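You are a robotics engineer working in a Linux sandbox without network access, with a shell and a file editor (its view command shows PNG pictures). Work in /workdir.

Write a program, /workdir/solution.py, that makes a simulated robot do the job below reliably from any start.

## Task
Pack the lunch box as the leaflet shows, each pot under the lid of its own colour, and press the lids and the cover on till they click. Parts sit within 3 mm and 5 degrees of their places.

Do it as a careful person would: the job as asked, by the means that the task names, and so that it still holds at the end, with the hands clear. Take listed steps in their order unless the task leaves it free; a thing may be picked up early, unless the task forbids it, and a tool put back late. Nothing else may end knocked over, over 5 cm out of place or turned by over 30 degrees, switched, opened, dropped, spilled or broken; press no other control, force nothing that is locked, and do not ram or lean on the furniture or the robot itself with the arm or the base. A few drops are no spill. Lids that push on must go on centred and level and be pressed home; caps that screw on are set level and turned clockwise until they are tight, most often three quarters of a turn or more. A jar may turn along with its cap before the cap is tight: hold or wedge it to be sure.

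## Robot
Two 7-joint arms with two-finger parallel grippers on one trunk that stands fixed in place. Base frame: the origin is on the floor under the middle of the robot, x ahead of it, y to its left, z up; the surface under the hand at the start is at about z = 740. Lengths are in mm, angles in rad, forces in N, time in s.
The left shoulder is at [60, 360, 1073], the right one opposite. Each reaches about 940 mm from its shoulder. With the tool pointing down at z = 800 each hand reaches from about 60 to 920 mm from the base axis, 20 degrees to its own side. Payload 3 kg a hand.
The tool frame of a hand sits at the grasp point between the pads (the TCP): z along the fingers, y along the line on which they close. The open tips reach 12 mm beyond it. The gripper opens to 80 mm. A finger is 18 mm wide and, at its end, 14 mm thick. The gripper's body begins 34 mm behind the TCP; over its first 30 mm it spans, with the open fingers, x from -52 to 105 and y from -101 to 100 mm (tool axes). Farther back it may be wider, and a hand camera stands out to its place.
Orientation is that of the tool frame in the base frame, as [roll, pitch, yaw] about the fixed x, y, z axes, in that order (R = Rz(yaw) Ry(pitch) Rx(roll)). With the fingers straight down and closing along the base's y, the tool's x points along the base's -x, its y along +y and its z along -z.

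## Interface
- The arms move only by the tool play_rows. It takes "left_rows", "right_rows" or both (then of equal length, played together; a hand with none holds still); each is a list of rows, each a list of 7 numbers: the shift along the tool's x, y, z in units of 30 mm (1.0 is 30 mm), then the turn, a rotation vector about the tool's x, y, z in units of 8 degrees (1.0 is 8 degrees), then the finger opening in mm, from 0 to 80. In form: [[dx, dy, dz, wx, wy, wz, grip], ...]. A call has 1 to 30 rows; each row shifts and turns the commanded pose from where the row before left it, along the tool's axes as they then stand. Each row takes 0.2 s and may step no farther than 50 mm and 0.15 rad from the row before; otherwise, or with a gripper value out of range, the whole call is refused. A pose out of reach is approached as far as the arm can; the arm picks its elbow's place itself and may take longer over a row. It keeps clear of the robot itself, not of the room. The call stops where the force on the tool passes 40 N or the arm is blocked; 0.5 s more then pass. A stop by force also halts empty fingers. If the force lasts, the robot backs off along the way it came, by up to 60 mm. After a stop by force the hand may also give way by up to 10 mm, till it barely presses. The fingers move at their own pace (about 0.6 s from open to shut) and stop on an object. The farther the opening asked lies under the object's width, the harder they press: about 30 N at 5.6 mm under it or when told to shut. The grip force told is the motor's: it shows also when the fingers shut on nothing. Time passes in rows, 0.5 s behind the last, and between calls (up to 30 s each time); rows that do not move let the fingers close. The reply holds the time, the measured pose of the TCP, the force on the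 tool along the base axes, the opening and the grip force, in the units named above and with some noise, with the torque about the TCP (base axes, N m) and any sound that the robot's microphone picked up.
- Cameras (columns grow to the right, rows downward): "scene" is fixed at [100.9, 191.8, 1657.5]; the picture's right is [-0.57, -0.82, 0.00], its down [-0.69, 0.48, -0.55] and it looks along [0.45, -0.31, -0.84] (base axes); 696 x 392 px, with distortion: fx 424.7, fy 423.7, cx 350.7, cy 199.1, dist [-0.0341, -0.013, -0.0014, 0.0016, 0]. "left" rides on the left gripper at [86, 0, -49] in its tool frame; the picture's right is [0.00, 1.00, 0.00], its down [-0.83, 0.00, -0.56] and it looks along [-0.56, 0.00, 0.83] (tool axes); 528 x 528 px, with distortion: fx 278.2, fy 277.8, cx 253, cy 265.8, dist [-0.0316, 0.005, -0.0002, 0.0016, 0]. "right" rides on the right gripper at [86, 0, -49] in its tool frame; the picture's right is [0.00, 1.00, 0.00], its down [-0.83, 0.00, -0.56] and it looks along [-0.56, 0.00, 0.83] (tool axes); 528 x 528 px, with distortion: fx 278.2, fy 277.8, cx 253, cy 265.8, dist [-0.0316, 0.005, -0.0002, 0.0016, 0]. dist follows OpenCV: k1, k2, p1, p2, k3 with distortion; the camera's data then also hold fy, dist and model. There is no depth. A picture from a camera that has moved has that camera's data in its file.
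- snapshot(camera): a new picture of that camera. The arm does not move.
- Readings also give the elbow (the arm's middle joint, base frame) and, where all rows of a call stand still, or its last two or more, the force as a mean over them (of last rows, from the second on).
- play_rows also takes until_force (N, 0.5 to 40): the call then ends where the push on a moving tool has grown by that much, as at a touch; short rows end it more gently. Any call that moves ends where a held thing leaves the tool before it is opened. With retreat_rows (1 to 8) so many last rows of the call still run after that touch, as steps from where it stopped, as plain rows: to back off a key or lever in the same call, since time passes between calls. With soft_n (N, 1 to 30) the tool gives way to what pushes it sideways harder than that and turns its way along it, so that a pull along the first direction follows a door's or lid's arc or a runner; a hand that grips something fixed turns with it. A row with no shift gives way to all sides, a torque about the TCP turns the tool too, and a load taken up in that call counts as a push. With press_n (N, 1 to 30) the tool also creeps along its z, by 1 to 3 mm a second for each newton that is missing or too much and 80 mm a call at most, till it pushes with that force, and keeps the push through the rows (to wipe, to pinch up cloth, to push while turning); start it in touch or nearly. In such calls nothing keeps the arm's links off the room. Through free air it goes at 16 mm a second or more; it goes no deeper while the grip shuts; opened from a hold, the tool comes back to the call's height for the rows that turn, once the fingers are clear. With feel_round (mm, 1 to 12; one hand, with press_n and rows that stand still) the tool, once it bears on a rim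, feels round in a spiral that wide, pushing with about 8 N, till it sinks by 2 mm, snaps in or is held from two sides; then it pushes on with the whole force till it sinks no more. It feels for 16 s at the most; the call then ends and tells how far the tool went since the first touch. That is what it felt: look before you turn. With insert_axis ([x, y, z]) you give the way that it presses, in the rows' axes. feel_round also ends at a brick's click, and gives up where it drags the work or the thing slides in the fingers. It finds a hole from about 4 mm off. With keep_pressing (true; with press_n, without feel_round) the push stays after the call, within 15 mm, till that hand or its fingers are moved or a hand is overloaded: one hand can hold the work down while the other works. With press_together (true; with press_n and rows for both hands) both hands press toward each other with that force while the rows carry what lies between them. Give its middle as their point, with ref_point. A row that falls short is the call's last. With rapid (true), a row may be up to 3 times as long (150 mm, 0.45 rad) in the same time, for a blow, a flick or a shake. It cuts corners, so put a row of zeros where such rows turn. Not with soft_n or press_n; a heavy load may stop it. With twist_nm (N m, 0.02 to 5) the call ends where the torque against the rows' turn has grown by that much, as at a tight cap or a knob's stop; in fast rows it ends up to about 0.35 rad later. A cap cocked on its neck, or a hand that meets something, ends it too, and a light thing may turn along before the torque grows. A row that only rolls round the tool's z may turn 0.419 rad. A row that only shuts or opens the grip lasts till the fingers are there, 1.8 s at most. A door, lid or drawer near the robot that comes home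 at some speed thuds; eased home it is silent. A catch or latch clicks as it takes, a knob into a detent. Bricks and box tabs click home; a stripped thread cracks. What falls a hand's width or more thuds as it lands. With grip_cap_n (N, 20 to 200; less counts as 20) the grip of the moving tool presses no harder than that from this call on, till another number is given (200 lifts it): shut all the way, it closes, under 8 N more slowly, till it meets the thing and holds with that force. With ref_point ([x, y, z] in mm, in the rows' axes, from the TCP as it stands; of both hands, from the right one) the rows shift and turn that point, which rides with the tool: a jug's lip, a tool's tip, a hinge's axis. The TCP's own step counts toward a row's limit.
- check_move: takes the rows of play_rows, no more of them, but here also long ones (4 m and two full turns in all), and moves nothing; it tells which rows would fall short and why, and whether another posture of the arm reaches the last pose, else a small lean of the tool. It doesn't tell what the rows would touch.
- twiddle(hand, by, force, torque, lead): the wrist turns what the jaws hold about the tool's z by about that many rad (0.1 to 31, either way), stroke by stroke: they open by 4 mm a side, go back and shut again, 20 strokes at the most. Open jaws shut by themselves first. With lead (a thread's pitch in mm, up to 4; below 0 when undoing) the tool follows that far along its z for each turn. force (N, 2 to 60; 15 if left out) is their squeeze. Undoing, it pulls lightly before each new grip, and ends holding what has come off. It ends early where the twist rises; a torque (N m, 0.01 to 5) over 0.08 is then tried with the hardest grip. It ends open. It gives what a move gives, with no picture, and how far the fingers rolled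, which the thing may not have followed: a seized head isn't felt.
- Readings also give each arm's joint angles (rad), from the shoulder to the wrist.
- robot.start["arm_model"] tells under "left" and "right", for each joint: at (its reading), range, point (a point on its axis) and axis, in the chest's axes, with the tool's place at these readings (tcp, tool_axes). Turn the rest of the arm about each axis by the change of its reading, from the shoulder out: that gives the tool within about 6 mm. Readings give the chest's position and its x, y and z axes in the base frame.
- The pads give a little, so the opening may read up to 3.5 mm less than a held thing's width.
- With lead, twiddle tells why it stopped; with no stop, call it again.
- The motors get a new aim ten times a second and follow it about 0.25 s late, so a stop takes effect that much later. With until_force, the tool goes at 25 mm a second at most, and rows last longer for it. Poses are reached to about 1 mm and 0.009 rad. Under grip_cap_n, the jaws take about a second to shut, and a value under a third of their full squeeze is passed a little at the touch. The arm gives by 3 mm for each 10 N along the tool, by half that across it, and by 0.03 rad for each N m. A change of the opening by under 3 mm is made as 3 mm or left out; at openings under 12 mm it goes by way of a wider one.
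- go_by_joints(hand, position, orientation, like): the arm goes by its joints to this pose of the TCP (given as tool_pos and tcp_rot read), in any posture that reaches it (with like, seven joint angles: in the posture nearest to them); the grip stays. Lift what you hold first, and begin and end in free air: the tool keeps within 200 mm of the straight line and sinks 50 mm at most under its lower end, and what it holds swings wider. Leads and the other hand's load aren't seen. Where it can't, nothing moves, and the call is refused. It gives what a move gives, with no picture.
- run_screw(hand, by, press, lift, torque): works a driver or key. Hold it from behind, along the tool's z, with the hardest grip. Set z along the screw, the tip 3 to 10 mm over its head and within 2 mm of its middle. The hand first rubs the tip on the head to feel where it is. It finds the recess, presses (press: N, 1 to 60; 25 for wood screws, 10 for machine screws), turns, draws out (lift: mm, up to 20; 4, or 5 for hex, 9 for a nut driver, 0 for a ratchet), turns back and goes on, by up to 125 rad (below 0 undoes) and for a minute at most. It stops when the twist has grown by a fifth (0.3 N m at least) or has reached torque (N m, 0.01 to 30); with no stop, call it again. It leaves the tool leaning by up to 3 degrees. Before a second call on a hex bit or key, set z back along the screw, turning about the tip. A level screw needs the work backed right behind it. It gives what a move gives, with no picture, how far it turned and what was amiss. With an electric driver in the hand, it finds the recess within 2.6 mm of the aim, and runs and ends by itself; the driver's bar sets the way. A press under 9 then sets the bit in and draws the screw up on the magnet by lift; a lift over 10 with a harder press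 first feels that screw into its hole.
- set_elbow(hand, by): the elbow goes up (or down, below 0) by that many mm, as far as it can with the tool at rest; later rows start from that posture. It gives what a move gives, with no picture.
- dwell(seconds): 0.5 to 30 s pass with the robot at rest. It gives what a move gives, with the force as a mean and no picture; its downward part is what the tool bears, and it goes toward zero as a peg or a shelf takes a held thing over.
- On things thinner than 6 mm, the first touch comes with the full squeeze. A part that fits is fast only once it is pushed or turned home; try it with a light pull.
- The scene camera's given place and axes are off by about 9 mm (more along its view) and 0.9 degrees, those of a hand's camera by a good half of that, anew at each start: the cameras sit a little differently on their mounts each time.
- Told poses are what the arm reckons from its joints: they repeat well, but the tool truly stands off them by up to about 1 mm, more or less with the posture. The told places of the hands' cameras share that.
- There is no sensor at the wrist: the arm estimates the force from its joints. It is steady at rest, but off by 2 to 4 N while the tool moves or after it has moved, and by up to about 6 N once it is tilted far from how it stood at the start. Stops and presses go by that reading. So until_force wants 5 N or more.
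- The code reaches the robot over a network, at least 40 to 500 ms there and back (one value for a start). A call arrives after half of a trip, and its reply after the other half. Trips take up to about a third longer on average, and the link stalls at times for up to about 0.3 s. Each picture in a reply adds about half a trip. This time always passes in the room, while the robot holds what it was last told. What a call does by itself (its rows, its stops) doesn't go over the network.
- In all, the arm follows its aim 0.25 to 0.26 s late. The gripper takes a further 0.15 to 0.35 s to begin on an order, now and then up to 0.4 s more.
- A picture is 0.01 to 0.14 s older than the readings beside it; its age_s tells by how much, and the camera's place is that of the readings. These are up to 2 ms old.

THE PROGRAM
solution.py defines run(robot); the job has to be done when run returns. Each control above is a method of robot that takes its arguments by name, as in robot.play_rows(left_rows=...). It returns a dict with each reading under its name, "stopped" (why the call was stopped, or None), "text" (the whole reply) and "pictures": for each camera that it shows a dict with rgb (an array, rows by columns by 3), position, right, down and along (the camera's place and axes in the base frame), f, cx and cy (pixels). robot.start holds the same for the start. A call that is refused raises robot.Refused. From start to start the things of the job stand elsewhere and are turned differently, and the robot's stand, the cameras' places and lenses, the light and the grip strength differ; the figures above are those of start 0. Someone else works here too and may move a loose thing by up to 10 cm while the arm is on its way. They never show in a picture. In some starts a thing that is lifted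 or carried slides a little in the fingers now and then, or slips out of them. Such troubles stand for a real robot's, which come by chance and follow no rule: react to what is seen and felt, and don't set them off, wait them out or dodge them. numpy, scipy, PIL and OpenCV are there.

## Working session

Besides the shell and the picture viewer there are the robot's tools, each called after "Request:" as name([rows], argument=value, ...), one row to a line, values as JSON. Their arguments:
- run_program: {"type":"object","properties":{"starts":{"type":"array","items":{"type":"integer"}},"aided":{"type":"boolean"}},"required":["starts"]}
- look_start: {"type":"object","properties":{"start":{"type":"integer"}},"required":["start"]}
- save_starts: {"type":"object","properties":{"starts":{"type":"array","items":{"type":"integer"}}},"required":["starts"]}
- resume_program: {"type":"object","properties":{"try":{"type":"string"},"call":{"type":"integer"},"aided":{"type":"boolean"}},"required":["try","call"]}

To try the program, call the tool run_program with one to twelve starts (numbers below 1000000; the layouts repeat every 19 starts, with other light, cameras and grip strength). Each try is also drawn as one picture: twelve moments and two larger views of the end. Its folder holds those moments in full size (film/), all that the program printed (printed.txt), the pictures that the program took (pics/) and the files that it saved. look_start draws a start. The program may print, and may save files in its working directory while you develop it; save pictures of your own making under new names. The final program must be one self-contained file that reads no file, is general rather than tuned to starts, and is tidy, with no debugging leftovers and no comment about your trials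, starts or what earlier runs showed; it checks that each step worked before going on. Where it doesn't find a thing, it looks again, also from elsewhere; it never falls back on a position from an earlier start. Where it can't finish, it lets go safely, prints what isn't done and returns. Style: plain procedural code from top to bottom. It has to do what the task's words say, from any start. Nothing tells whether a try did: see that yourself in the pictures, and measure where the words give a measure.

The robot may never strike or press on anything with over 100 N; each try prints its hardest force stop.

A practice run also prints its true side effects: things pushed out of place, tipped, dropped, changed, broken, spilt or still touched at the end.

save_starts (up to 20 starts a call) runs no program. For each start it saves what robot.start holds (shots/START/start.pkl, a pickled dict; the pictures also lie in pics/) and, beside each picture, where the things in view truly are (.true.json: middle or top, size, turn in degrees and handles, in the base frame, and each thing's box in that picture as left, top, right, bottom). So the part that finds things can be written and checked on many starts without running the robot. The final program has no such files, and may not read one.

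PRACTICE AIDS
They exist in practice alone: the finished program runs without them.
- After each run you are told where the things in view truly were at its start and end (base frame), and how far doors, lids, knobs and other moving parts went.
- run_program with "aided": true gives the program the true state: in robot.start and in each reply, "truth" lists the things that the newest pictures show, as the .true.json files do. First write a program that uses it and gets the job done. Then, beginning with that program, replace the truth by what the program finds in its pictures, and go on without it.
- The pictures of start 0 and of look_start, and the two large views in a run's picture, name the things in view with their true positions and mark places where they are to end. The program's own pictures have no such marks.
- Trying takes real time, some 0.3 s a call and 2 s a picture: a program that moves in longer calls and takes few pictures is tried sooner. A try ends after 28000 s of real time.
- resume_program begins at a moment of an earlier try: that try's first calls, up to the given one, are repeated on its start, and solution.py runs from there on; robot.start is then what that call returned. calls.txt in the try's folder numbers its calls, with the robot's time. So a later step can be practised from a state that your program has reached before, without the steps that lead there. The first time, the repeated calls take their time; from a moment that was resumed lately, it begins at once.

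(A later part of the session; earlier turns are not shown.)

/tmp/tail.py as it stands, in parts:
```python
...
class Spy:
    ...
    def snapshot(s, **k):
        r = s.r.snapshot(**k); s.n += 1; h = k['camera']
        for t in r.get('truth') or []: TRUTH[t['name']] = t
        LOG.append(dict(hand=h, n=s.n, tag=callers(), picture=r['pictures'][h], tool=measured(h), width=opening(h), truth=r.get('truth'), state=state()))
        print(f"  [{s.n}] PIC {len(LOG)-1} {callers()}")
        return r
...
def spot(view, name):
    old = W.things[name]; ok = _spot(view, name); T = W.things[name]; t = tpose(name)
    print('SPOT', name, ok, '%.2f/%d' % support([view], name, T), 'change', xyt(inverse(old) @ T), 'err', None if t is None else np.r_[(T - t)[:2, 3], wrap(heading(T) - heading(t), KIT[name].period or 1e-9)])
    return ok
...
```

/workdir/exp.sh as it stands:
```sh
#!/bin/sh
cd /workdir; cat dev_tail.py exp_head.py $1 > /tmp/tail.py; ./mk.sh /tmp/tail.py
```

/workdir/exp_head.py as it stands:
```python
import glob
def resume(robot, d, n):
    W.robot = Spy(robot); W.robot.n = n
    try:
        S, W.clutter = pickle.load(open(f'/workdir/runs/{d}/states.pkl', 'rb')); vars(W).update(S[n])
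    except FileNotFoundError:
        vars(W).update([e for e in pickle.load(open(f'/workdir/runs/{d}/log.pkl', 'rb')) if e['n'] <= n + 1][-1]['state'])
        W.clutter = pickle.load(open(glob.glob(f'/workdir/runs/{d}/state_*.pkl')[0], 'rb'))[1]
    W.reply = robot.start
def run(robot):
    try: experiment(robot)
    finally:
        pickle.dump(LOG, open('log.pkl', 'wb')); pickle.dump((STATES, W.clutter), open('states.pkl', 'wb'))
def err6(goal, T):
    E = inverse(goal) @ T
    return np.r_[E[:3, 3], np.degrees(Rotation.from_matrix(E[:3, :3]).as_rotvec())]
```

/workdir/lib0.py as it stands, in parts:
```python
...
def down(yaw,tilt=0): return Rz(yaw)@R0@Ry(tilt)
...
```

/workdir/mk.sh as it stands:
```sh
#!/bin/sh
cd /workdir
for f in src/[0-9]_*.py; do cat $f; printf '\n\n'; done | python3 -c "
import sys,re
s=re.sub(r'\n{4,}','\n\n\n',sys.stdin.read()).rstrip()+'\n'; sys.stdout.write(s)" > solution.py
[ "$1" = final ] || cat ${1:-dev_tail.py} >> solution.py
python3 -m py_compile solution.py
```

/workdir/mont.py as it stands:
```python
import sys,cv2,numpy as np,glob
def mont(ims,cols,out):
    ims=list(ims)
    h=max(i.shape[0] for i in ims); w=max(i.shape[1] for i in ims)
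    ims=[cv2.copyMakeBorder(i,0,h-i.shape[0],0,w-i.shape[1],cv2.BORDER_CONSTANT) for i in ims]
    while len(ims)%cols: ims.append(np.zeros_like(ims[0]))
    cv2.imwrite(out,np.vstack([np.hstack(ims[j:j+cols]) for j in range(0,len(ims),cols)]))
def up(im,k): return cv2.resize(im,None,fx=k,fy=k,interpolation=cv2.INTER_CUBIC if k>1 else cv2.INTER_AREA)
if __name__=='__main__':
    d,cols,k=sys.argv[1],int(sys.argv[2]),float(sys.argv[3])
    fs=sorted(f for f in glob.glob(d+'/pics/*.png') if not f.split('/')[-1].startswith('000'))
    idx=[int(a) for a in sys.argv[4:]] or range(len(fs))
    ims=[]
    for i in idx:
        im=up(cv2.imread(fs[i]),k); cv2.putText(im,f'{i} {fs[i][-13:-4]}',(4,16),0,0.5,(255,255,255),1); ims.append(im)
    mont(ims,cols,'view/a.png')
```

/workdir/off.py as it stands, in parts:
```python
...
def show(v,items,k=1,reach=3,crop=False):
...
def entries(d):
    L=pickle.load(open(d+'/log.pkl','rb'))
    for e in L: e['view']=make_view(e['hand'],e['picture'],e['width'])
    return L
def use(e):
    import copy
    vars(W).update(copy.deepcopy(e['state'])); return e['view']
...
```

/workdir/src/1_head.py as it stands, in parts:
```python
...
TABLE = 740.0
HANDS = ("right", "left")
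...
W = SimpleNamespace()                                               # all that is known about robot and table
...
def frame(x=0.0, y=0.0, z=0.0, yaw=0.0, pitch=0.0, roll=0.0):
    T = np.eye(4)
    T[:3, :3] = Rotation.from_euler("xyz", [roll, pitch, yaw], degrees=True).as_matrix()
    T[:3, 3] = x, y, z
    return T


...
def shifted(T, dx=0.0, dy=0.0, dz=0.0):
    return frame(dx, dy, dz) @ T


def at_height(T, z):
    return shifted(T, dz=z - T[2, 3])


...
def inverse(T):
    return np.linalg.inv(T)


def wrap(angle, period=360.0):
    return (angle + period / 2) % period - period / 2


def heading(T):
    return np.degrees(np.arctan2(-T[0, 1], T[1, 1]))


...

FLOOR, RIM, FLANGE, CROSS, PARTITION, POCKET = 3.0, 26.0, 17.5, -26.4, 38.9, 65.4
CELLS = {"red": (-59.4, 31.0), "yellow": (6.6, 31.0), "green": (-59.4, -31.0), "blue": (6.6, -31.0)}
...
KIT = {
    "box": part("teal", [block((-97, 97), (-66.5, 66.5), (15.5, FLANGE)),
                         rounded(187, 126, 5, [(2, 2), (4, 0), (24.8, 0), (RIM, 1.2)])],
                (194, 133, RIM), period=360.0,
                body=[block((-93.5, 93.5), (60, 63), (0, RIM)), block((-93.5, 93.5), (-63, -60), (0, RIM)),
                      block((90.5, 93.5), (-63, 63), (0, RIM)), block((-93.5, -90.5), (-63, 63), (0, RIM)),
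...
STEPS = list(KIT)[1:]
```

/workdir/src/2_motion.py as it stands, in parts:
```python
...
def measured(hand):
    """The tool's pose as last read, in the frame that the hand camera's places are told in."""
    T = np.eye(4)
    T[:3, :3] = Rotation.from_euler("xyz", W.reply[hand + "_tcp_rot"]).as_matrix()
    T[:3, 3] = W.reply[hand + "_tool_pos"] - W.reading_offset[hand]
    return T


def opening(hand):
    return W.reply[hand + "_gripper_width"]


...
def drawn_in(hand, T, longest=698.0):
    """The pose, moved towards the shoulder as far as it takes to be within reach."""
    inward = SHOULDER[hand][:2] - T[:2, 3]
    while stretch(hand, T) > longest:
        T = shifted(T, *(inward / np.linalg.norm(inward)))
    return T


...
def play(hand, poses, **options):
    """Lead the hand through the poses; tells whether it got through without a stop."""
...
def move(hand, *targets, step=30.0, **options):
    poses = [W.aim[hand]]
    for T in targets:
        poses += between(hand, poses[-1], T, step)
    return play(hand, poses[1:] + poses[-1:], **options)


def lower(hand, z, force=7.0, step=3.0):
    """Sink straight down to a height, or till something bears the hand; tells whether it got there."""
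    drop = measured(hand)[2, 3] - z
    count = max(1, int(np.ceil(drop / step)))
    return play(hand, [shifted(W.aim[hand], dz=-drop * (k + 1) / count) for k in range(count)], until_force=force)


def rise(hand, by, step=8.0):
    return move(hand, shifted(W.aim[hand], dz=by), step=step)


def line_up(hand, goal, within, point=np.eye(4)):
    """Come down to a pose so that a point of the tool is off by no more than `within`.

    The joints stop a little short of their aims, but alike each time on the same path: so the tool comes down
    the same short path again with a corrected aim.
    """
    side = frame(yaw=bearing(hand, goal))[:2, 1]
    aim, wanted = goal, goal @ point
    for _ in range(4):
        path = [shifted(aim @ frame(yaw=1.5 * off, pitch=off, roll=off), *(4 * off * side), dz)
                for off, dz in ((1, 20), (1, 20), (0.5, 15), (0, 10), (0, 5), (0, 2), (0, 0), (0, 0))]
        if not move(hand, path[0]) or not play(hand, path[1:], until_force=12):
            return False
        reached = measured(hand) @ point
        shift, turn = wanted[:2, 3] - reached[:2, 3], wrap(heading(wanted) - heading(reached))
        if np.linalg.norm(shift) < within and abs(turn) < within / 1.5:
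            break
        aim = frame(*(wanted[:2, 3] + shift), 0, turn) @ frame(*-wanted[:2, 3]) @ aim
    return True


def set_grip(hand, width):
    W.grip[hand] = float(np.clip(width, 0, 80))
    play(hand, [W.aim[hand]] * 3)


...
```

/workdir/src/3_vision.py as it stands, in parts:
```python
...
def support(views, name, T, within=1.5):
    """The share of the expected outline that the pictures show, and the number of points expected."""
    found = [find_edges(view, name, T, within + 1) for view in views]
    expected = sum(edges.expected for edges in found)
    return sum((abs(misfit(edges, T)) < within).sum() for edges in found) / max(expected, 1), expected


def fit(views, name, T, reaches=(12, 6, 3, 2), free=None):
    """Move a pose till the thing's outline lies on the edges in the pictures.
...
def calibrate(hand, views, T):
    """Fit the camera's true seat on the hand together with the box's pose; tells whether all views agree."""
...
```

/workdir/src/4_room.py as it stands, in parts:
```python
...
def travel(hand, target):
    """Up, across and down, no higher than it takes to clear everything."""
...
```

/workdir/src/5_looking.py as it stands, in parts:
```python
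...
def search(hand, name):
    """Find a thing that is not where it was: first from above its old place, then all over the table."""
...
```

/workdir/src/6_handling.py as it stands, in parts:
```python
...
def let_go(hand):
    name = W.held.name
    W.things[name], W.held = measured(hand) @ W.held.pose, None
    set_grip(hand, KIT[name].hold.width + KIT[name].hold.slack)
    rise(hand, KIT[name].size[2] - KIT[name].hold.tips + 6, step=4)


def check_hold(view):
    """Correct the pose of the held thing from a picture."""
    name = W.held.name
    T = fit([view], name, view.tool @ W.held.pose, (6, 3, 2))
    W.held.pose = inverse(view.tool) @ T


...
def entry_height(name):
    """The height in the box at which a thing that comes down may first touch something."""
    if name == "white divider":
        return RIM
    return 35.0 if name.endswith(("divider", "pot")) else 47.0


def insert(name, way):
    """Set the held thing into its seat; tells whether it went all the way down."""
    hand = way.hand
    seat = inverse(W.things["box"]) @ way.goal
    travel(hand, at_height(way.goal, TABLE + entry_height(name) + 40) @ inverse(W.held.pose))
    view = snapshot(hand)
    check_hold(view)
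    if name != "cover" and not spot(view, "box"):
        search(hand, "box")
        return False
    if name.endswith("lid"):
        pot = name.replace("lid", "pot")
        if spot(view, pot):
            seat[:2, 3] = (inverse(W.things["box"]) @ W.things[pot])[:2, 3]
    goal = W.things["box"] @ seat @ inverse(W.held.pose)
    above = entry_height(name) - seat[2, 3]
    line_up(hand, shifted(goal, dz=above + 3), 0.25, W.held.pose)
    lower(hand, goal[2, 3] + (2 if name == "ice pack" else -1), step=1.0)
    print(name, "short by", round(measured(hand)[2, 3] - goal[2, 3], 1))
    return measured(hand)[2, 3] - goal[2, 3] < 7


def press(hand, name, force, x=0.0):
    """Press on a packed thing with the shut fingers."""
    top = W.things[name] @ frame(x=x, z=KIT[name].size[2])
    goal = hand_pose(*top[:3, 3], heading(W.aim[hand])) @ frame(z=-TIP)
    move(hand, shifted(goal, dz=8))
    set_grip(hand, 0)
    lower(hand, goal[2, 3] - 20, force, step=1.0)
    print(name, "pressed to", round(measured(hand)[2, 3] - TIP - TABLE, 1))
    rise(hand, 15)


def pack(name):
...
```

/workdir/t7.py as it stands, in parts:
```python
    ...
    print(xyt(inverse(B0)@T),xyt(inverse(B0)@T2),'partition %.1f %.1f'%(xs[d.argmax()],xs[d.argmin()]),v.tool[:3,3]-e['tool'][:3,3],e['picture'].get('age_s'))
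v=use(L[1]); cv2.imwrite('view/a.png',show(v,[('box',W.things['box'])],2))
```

```bash
cd /workdir; python3 - <<'E'
s=open('src/2_motion.py').read()
a=s.index('def line_up('); b=s.index('def set_grip(')
s=s[:a]+'''def line_up(hand, goal, within, point=np.eye(4)):
    """Come down to a pose so that a point of the tool is off by no more than `within`; False at a touch.

    The joints stop a little off their aims each time, so the tool bobs up and down till it stops well.
    """
    aim, wanted = goal, goal @ point
    if not move(hand, shifted(aim, dz=10), step=8, until_force=8):
        return False
    for _ in range(10):
        if not play(hand, [shifted(aim, dz=dz) for dz in (4, 2, 0, 0)], until_force=8):
            return False
        reached = measured(hand) @ point
        shift, turn = wanted[:2, 3] - reached[:2, 3], wrap(heading(wanted) - heading(reached))
        if np.linalg.norm(shift) < within and abs(turn) < 0.8 * within:
            break
        aim = frame(*(wanted[:2, 3] + 0.6 * shift), 0, 0.6 * turn) @ frame(*-wanted[:2, 3]) @ aim
    return True


'''+s[b:]
open('src/2_motion.py','w').write(s)
s=open('src/6_handling.py').read()
a=s.index('def insert('); b=s.index('def press(')
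s=s[:a]+'''NUDGES = ((0, 0, 0), (0, 0, 0), (0.8, 0, 0), (-0.8, 0, 0), (0, 0.8, 0), (0, -0.8, 0), (0, 0, 0.6), (0, 0, -0.6),
          (0.8, 0.8, 0), (-0.8, -0.8, 0), (0.8, -0.8, 0), (-0.8, 0.8, 0))


def insert(name, way):
    """Set the held thing into its seat; tells whether it went all the way down."""
    hand = way.hand
    seat = inverse(W.things["box"]) @ way.goal
    for x, y, yaw in NUDGES:
        hover = at_height(W.things["box"] @ seat, TABLE + entry_height(name) + 40) @ inverse(W.held.pose)
        if not name.endswith("lid"):
            hover[:2, 3] = W.things["box"][:2, 3]
        travel(hand, drawn_in(hand, hover))
        view = snapshot(hand)
        check_hold(view)
        if name != "cover" and not spot(view, "box"):
            search(hand, "box")
            continue
        if name.endswith("lid"):
            pot = name.replace("lid", "pot")
            if spot(view, pot):
                seat[:2, 3] = (inverse(W.things["box"]) @ W.things[pot])[:2, 3]
        goal = W.things["box"] @ seat @ frame(x, y, 0, yaw) @ inverse(W.held.pose)
        above = entry_height(name) - seat[2, 3]
        move(hand, shifted(goal, dz=above + 20))
        if line_up(hand, shifted(goal, dz=above + 2.5), 0.6 if name.endswith("pot") else 0.3, W.held.pose):
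            lower(hand, goal[2, 3] + (2 if name == "ice pack" else -1.5), step=1.0)
        print(name, "short by", round(measured(hand)[2, 3] - goal[2, 3], 1))
        if measured(hand)[2, 3] - goal[2, 3] < 7:
            return True
        move(hand, shifted(goal, dz=above + 10), step=4)
    return False


'''+s[b:]
open('src/6_handling.py','w').write(s)
E
cat > e1.py <<'E'
def experiment(robot):
    resume(robot,'008_start8',68)
    for name in STEPS: pack(name)
E
sed -i 's/if e\[.n.\] <= n + 1\]/if e["n"] <= n + 6]/' exp_head.py; ./mk.sh
```

```text
(no output)
```

Request:
run_program(starts=[8])

```text
start 8: the program ran to its end; ended at 817 s after 462 calls; force stops 0; side effects: lb lid red is still touched; picture: runs/012_start8/film.png
truly, at the start (base frame, mm): lunch box middle [568.0, -135.0, 753.0], turned 165.0 degrees; white divider middle [491.0, -364.0, 760.0], turned -101.0 degrees; orange divider middle [532.0, -372.0, 760.0], turned -101.0 degrees; red pot middle [568.0, 147.0, 761.0], turned -84.0 degrees; yellow pot middle [678.0, 6.0, 761.0], turned -124.0 degrees; green pot middle [478.0, 130.0, 761.0], turned 64.0 degrees; blue pot middle [679.0, 161.0, 761.0], turned -156.0 degrees; ice pack middle [752.0, -177.0, 757.0], turned 17.0 degrees; picnic spoon middle [606.0, -371.0, 746.0], turned -175.0 degrees; red lid middle [563.0, 22.0, 746.0], turned 162.0 degrees; yellow lid middle [767.0, -54.0, 746.0], turned 22.0 degrees; green lid middle [334.0, -19.0, 746.0], turned -177.0 degrees; blue lid middle [806.0, 159.0, 746.0], turned 38.0 degrees; lunch box cover middle [732.0, -358.0, 768.0], turned -90.0 degrees; grinding cone middle [530.0, 285.0, 753.0], turned -90.0 degrees; dome nut middle [592.0, 285.0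, 751.0], turned -90.0 degrees
truly, at the end (base frame, mm): lunch box middle [568.0, -134.0, 753.0], turned 165.0 degrees; white divider middle [594.0, -141.0, 760.0], turned 165.0 degrees; orange divider middle [594.0, -141.0, 760.0], turned -105.0 degrees; red pot middle [619.0, -180.0, 765.0], turned 179.0 degrees; yellow pot middle [555.0, -161.0, 765.0], turned -172.0 degrees; green pot middle [634.0, -120.0, 765.0], turned 4.0 degrees; blue pot middle [570.0, -104.0, 765.0], turned -158.0 degrees; ice pack middle [752.0, -177.0, 757.0], turned 17.0 degrees; picnic spoon middle [606.0, -371.0, 746.0], turned -175.0 degrees; red lid middle [381.0, -600.0, 1013.0], turned 117.0 degrees; yellow lid middle [767.0, -54.0, 746.0], turned 22.0 degrees; green lid middle [334.0, -19.0, 746.0], turned -177.0 degrees; blue lid middle [806.0, 159.0, 746.0], turned 38.0 degrees; lunch box cover middle [732.0, -358.0, 768.0], turned -90.0 degrees; napkin middle [423.0, -649.0, 759.0], its own corners [[512.0, -609.0, 741.0], [508.0, -707.0, 744.0], [405.0, -742.0, 741.0], [366.0, -538.0, 743.0]], 25% lying open; thumb nut middle [530.0, 410.0, 746.0], turned -90.0 degrees
  [440] insert>line_up>move r n=2 pos [ 623.4 -177.8  813.2] F [0.3 1.3 0.3] w 54.8 43.0
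  [441] pack>insert>line_up r n=4 pos [ 623.6 -177.6  802.8] F [-0.3  1.3  0.5] w 54.8 42.7
  [442] pack>insert>line_up r n=4 pos [ 623.6 -177.6  802.6] F [-0.5  1.1  0.7] w 54.8 43.1
  [443] pack>insert>line_up r n=4 pos [ 622.7 -178.6  802.8] F [-1.   0.7  0.5] w 54.8 43.2
  [444] pack>insert>line_up r n=4 pos [ 623.7 -177.6  803. ] F [-0.6  0.4  0.2] w 54.8 42.7
  [445] pack>insert>line_up r n=4 pos [ 623.4 -178.   802.7] F [-0.9  0.5  0.7] w 54.8 42.6
  [446] pack>insert>lower r n=16 pos [ 623.3 -177.8  797.5] F [-1.6  1.3  1.5] w 54.8 42.8 stopped in row 10 (right hand): the force on the tool changed by as much as was asked; the commanded pose now 
red lid short by 8.9
  [447] pack>insert>move r n=5 pos [ 623.9 -178.1  810.3] F [-0.5  1.4 -0.5] w 54.8 42.3
  [448] insert>travel>move r n=3 pos [ 623.2 -177.5  840.4] F [ 0.1  0.6 -0.3] w 54.8 42.9
  [449] insert>travel>move r n=2 pos [ 622.7 -178.5  840.3] F [ 0.1  0.4 -0.2] w 54.8 42.9
  [450] insert>travel>move r n=2 pos [ 622.7 -178.5  840.3] F [ 0.1  0.4 -0.1] w 54.8 43.0
  [451] PIC 75 pack>insert
HOLD red lid [-0.1   0.35  0.   -0.  ] 0.22/138
SPOT box True 0.96/161 change [ 0.12 -0.34  0.    0.33] err None
SPOT red pot True 0.54/85 change [-0.35 -0.46  0.   -0.  ] err None
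  [452] pack>insert>move r n=2 pos [ 621.8 -177.6  821.1] F [0.3 1.3 0.1] w 54.8 43.0
  [453] insert>line_up>move r n=2 pos [ 621.5 -178.   813.4] F [ 0.5  1.2 -0.7] w 54.8 43.0
  [454] pack>insert>line_up r n=4 pos [ 621.7 -178.3  803.3] F [ 0.9  0.5 -0.4] w 54.8 43.3
  [455] pack>insert>line_up r n=4 pos [ 621.7 -177.2  802.7] F [-0.1  0.4 -0.3] w 54.8 42.8
  [456] pack>insert>line_up r n=4 pos [ 621.3 -177.9  803.4] F [-0.4  0.9 -0.4] w 54.8 43.2
  [457] pack>insert>line_up r n=4 pos [ 621.8 -177.2  803.2] F [-0.8  0.9 -0.5] w 54.8 42.9
  [458] pack>insert>line_up r n=4 pos [ 621.8 -177.3  803.4] F [-0.9  1.5 -0.1] w 54.8 43.3
  [459] pack>insert>line_up r n=4 pos [ 621.5 -177.6  803.2] F [-0.3  1.5  0. ] w 54.8 43.0
  [460] pack>insert>lower r n=17 pos [ 621.7 -178.1  796.7] F [-0.6  1.7  0.9] w 54.8 42.8 stopped in row 11 (right hand): the force on the tool changed by as much as was asked; the commanded pose now 
red lid short by 8.2
  [461] pack>insert>move r n=5 pos [ 622.1 -176.9  810.2] F [0.2 0.6 0.2] w 54.8 42.6
Not done: the red lid did not go in
  [462] park>move r n=25 pos [ 381.2 -600.4 1020.5] F [ 0.7  2.2 -0.5] w 54.8 43.2
```

```bash
cd /workdir; d=$(ls -d runs/* | tail -1); echo $d; grep -vE '^  \[' $d/printed.txt | tr -s ' ' | sed 's/ err None//' | cut -c1-150
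```

```text
runs/012_start8
TAKE white divider right cost 11.2 slant 0 [ 491.4 -362.46 744. 79.37] [ 592.54 -141.01 743. -15.08]
SPOT white divider True 0.98/167 change [-0.6 0.96 0. -0.45]
SPOT white divider True 0.94/136 change [-0.3 -0.26 0. 0.02]
HOLD white divider [-0.33 0.05 -0. 0.01] 1.00/143
SPOT box True 0.96/363 change [-0.48 -0.57 0. -0.21]
white divider short by 1.1
SPOT box True 0.97/286 change [-0.3 0.14 0. 0.01]
SPOT white divider True 0.99/153 change [-0.99 0.12 -0. -0.38]
white divider True True
TAKE orange divider right cost 0.4 slant 0 [ 532.61 -371.32 744. 79.33] [ 593.39 -140.89 743. 74.72]
SPOT orange divider True 0.97/174 change [-1.12 1.12 0. -0.38]
SPOT orange divider True 0.94/173 change [-1.82 -0.68 0. -0.01]
HOLD orange divider [ 2.39 0.03 -0. -0.03] 0.99/169
SPOT box True 0.90/371 change [ 0.18 0.5 0. -0.03]
orange divider short by 1.0
SPOT box True 0.97/357 change [ 0.03 -0.51 0. -0. ]
SPOT orange divider True 1.00/159 change [-0.42 -0.09 0. 0.12]
orange divider True True
TAKE red pot right cost 0.7 slant 0 [566.95 147.25 740. 125.64] [ 616.82 -179.46 743. 29.68]
SPOT red pot True 0.75/122 change [-0.78 -0.08 0. -0. ]
SPOT red pot True 0.71/125 change [ 0.22 -0.47 0. -0. ]
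HOLD red pot [-0.04 0.53 0. 0. ] 0.86/125
SPOT box True 0.97/301 change [ 0.05 -0.04 0. 0.16]
red pot short by 0.5
SPOT box True 0.93/227 change [ 0.13 0.33 0. -0.33]
SPOT red pot True 0.68/97 change [ 0.35 0.35 -0. -0. ]
red pot True True
TAKE yellow pot right cost 0.4 slant 0 [677.46 6.72 740. 77.16] [ 552.83 -162.21 743. 29.51]
SPOT yellow pot True 0.96/123 change [-0.84 -0.39 0. -0. ]
SPOT yellow pot True 0.85/127 change [-0.24 -0.49 0. -0. ]
HOLD yellow pot [ 0.41 0.46 0. -0. ] 0.81/127
SPOT box True 0.96/278 change [-0.08 -0.51 0. 0.32]
yellow pot short by 1.1
SPOT box True 0.96/299 change [-0.18 0.53 0. -0.02]
SPOT yellow pot True 0.79/116 change [0.89 0.18 0. 0. ]
yellow pot True True
TAKE green pot right cost 0.4 slant 0 [477.48 130.64 740. 89.6 ] [ 633.18 -119.83 743. 29.81]
SPOT green pot True 0.78/122 change [-0.43 0.28 0. 0. ]
SPOT green pot True 0.77/125 change [ 0. -0.93 0. 0. ]
HOLD green pot [-0.06 0.74 -0. -0. ] 0.93/123
SPOT box True 0.96/278 change [ 0.19 -0.34 0. 0.01]
green pot short by 1.1
SPOT box True 0.92/198 change [ 0.04 -0.21 0. -0.08]
SPOT green pot True 0.69/89 change [-0.29 0.31 0. -0. ]
green pot True True
TAKE blue pot left cost 1.3 slant 0 [678.52 162.07 740. -58.41] [ 569.44 -101.94 743. -60.26]
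SPOT blue pot True 0.95/143 change [ 0.16 -0.87 0. 0. ]
SPOT blue pot True 0.89/155 change [-0.2 -0.56 0. 0. ]
HOLD blue pot [-0.2 -0.02 0. 0. ] 0.59/155
SPOT box True 0.96/267 change [0.26 0.72 0. 0.19]
blue pot short by 0.9
SPOT box True 0.89/295 change [-0.16 -0.6 0. 0.05]
SPOT blue pot True 0.57/133 change [ 0.75 -0.53 0. 0. ]
blue pot True True
TAKE red lid right cost 0.7 slant 0 [562.41 22.77 740. 45.05] [ 616.85 -179.01 775. 29.98]
SPOT red lid True 0.97/121 change [-0.26 0.01 0. -0. ]
SPOT red lid True 0.91/113 change [-0.76 0.42 0. -0. ]
HOLD red lid [-0.01 -0. 0. -0. ] 0.94/113
SPOT box True 0.95/165 change [ 0.2 0.29 -0. -0.18]
SPOT red pot True 0.53/83 change [ 1.08 -0.37 0. -0. ]
red lid short by 8.2
HOLD red lid [-0.46 -0.06 -0. 0. ] 0.35/114
SPOT box True 0.93/164 change [0.02 0.11 0. 0.03]
SPOT red pot True 0.57/82 change [ 0.06 -0.01 0. 0. ]
red lid short by 8.4
HOLD red lid [-0.17 0.03 -0. -0. ] 0.30/115
SPOT box True 0.94/165 change [ 0.21 -0.34 -0. 0.28]
SPOT red pot True 0.60/77 change [-0.27 -0.31 0. -0. ]
red lid short by 8.3
HOLD red lid [-0.14 -0.03 0. 0. ] 0.09/115
SPOT box True 0.93/163 change [-0.06 0.04 0. -0.28]
SPOT red pot True 0.55/87 change [ 0.55 0.3 0. -0. ]
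red lid short by 7.9
HOLD red lid [-0.11 -0.01 -0. -0. ] 0.13/115
SPOT box True 0.95/164 change [ 0.04 -0.14 0. 0.32]
SPOT red pot True 0.54/83 change [-0.31 -0.47 0. -0. ]
red lid short by 8.4
HOLD red lid [-0.16 0.03 -0. -0. ] 0.09/116
SPOT box True 0.93/165 change [-0.02 -0.05 -0. -0. ]
SPOT red pot True 0.58/84 change [0.11 0.16 0. 0. ]
red lid short by 8.1
HOLD red lid [-0.1 -0.16 0. -0. ] 0.13/125
SPOT box True 0.93/163 change [-0.42 0.43 0. -0.35]
SPOT red pot True 0.58/86 change [ 0.31 0.24 0. -0. ]
red lid short by 7.9
HOLD red lid [-0.19 0.07 -0. -0. ] 0.17/135
SPOT box True 0.96/164 change [-0.25 -0.51 0. 0.11]
SPOT red pot True 0.55/84 change [-0.39 -0.24 -0. 0. ]
red lid short by 8.2
HOLD red lid [-0.15 -0.03 0. 0. ] 0.19/135
SPOT box True 0.90/165 change [-0.04 0.43 -0. -0.37]
SPOT red pot True 0.59/85 change [0.52 0.51 0. 0. ]
red lid short by 8.4
HOLD red lid [-0.25 0.09 0. 0. ] 0.19/136
SPOT box True 0.88/164 change [ 0.23 -0.09 0. 0.02]
SPOT red pot True 0.60/86 change [-0.07 0.08 -0. -0. ]
red lid short by 7.7
HOLD red lid [-1. 0.03 0. -0. ] 0.22/138
SPOT box True 0.91/163 change [0.01 0.02 0. 0. ]
SPOT red pot True 0.57/84 change [ 0.25 -0.34 0. 0. ]
red lid short by 8.9
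HOLD red lid [-0.1 0.35 0. -0. ] 0.22/138
SPOT box True 0.96/161 change [ 0.12 -0.34 0. 0.33]
SPOT red pot True 0.54/85 change [-0.35 -0.46 0. -0. ]
red lid short by 8.2
Not done: the red lid did not go in
```

View /workdir/runs/012_start8/film.png

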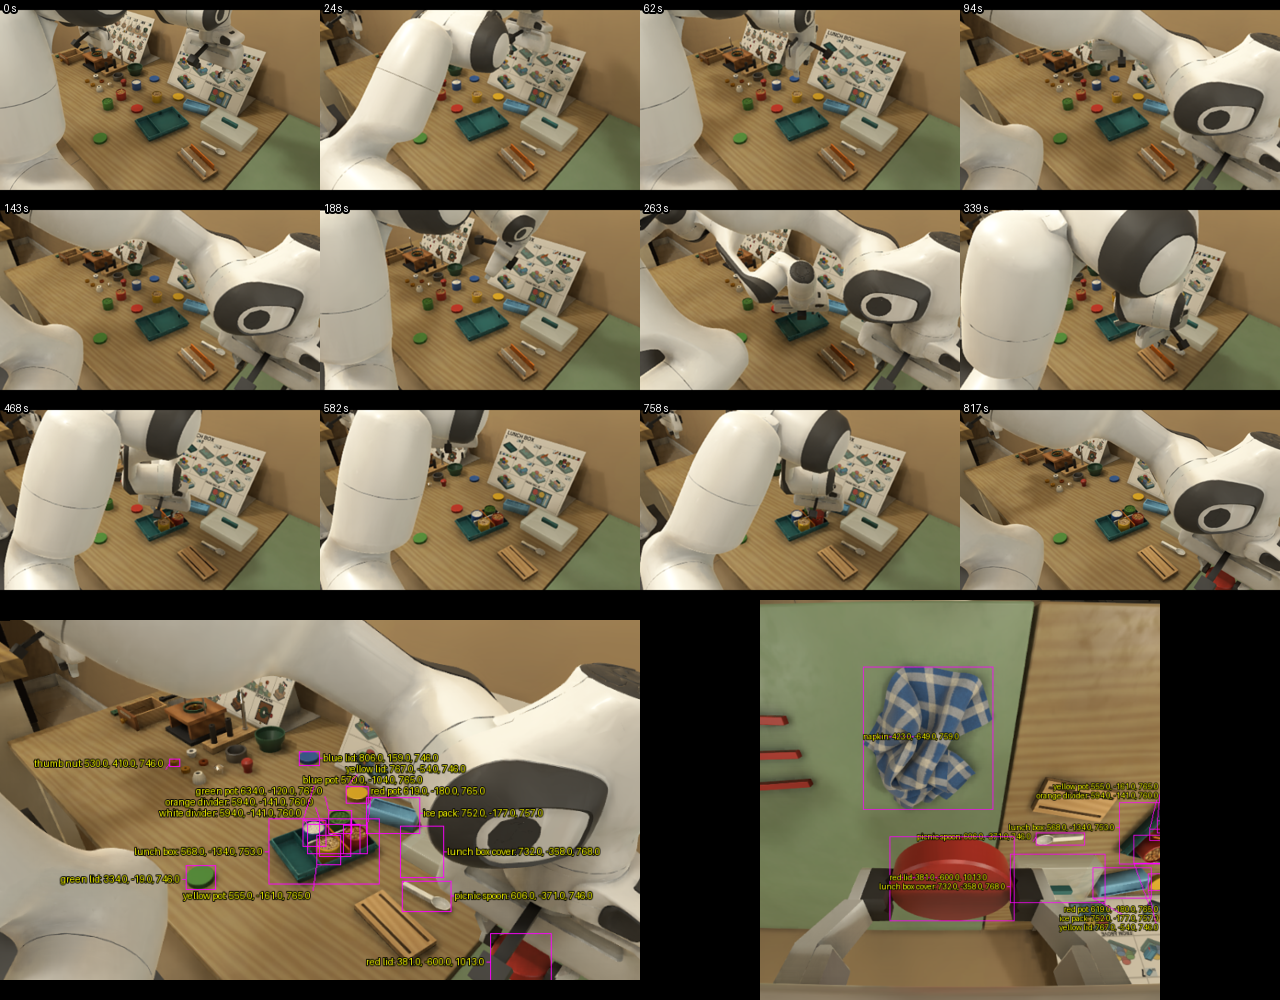

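```bash
cd /workdir; cat > sh.py <<'E'
from off import *
d=sys.argv[1]; L=entries(d); k=float(sys.argv[2]); ims=[]
for a in sys.argv[4:]:
    i,*names=a.split(':'); i=int(i); v=use(L[i]); items=[]
    S=L[min(i+1,len(L)-1)]['state']
    for n in names:
        n=n.replace('_',' ')
        T=v.tool@W.held.pose if W.held and W.held.name==n else W.things[n]
        items.append((n,fit([v],n,T)))
    im=show(v,items,k,crop=bool(names)) if names else up(v.rgb[:,:,::-1].copy(),k)
    im=im.copy(); cv2.putText(im,str(i),(4,16),0,0.5,(255,255,255),1); ims.append(im)
mont(ims,int(sys.argv[3]),'view/a.png')
E
grep -E 'PIC|TAKE' runs/012_start8/printed.txt | sed -n '40,62p' | cut -c1-60
```

```text
  [142] PIC 38 pack>take>take
  [149] PIC 39 pack>take>take
  [154] PIC 40 pack>insert
  [164] PIC 41 pack
TAKE orange divider right cost 0.4 slant 0 [ 532.61 -371.32 
  [168] PIC 42 pack>take>take
  [176] PIC 43 pack>take>take
  [181] PIC 44 pack>insert
  [194] PIC 45 pack
TAKE red pot right cost 0.7 slant 0 [566.95 147.25 740.   12
  [198] PIC 46 pack>take>take
  [204] PIC 47 pack>take>take
  [209] PIC 48 pack>insert
  [219] PIC 49 pack
TAKE yellow pot right cost 0.4 slant 0 [677.46   6.72 740.  
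  [223] PIC 50 pack>take>take
  [228] PIC 51 pack>take>take
  [233] PIC 52 pack>insert
  [243] PIC 53 pack
TAKE green pot right cost 0.4 slant 0 [477.48 130.64 740.   
  [247] PIC 54 pack>take>take
  [253] PIC 55 pack>take>take
  [258] PIC 56 pack>insert
```

```bash
cd /workdir; python3 sh.py runs/012_start8 1 3 44 48 61 63 64 65
```

```text
(no output)
```

View /workdir/view/a.png

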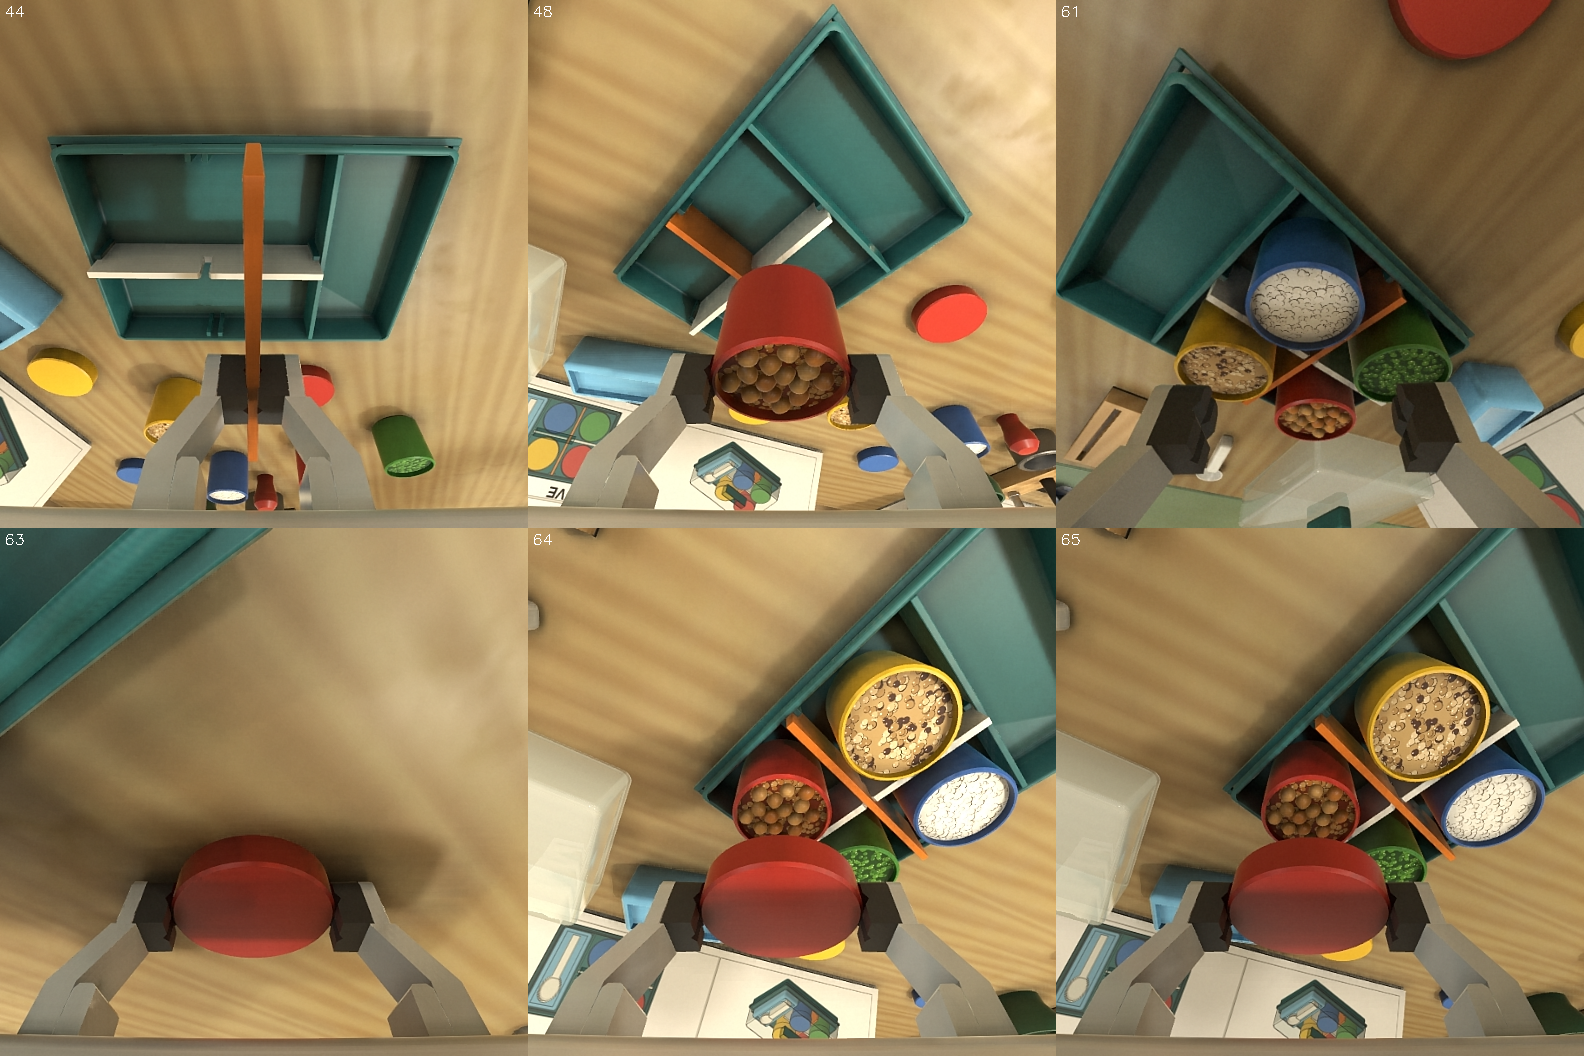

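```bash
cd /workdir; python3 sh.py runs/012_start8 3 4 46:red_pot 48:red_pot 50:yellow_pot 52:yellow_pot 56:green_pot 60:blue_pot 64:red_pot:red_lid 64:yellow_pot:blue_pot
cat > t8.py <<'E'
from off import *
L=entries('runs/012_start8')
for a,b in ((0,19),(19,38)):
    use(L[a+7]); V=[e['view'] for e in L[a:b]]; box=W.things['box']
    for h in HANDS:
        vs=[v for v in V if v.hand==h]; ok=calibrate(h,vs,box); M=W.mount[h]
        print(h,ok,M[:3,3],Rotation.from_matrix(M[:3,:3]).as_euler('xyz',degrees=True),['%.2f/%d'%support([v],'box',W.things['box']) for v in vs])
E
python3 t8.py
```

```text
right False [-0.18 -0.43 -4.17] [-0.16  0.17 -0.09] ['0.95/150', '0.46/72', '0.91/109', '0.89/168', '0.99/353', '0.99/337', '0.97/346', '0.98/348', '0.95/335', '0.98/344']
left True [ 1.42 -1.03 15.34] [0.46 0.25 0.41] ['0.84/73', '0.00/0', '0.94/214', '0.97/394', '0.99/378', '0.98/356', '0.94/392', '0.99/378', '0.96/357']
right True [-0.09 -0.56 -3.82] [-0.15  0.15 -0.11] ['0.85/176', '0.85/119', '0.95/129', '0.91/147', '0.98/350', '1.00/336', '0.98/346', '0.88/354', '0.98/338', '0.99/345']
left True [ 2.02 -2.15 15.56] [0.13 0.08 0.59] ['0.00/10', '0.00/0', '0.90/192', '0.91/393', '0.96/377', '0.94/361', '0.90/392', '0.99/378', '0.96/355']
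```

View /workdir/view/a.png

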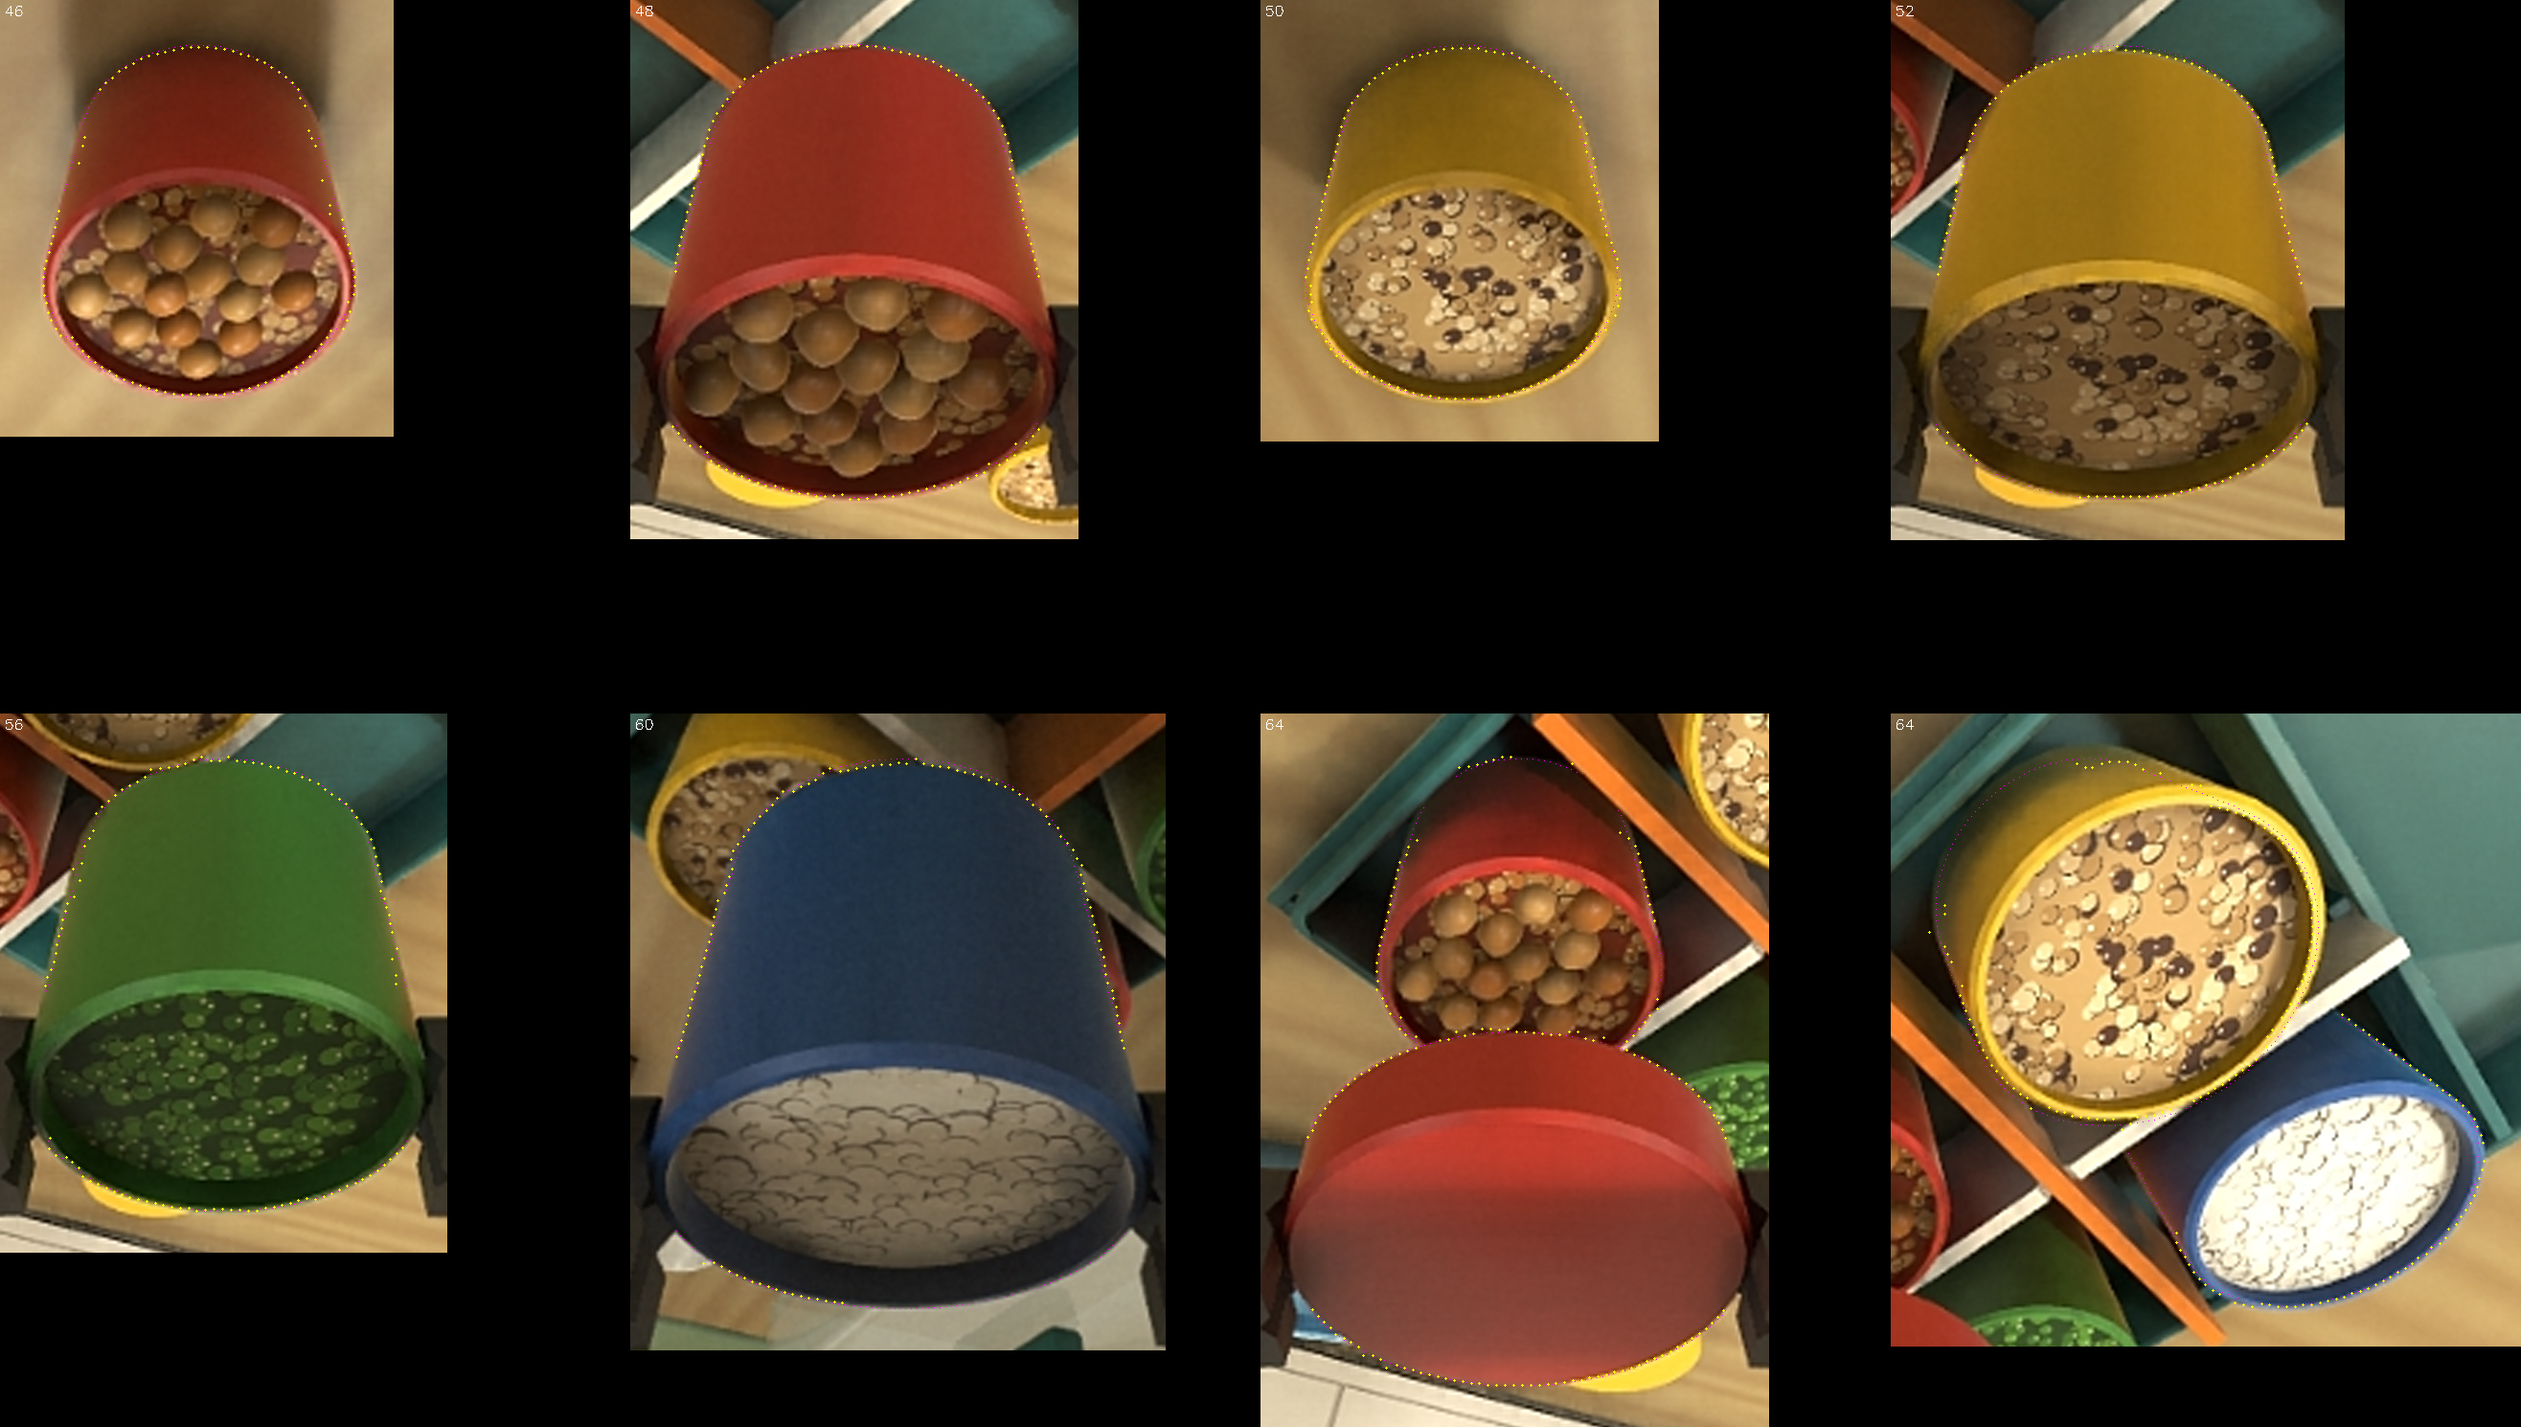

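```bash
cd /workdir; grep -E 'PIC 6[2-5]' runs/012_start8/printed.txt; sed -i 's/FLOOR, RIM, FLANGE, CROSS, PARTITION, POCKET = 3.0/FLOOR, RIM, FLANGE, CROSS, PARTITION, POCKET = 4.0/' src/1_head.py
n=$(grep 'PIC 64' runs/012_start8/printed.txt | sed 's/.*\[\([0-9]*\)\].*/\1/'); echo $n
cat > e1.py <<E
def experiment(robot):
    resume(robot,'012_start8',$n-1); h='right'; name='red lid'
    view=snapshot(h); check_hold(view); spot(view,'box')
    goal=W.things['box']@KIT[name].seat@frame(yaw=45)@inverse(W.held.pose)
    line_up(h,shifted(goal,dz=13),.3,W.held.pose)
    lower(h,goal[2,3],6,1.0)
    for k in range(26):
        play(h,[shifted(W.aim[h],dz=-.5)]+[shifted(W.aim[h],dz=-.5)]*2,until_force=38)
        print('E lid z %.1f aim %.1f'%((measured(h)@W.held.pose)[2,3]-TABLE,(W.aim[h]@W.held.pose)[2,3]-TABLE),np.array(W.reply[h+'_force']),opening(h),[l for l in W.reply['text'].split('\n') if 'lick' in l or 'ound' in l],[k for k in W.reply if not k.startswith(('left','right','chest'))] if k==0 else '')
        if W.reply[h+'_force'][2]>33: break
    snapshot(h); let_go(h); snapshot(h); press(h,name,30); rise(h,30); snapshot(h)
E
./exp.sh e1.py
```

```text
  [303] PIC 62 pack>take>take
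  [310] PIC 63 pack>take>take
  [315] PIC 64 pack>insert
  [331] PIC 65 pack>insert
315
```

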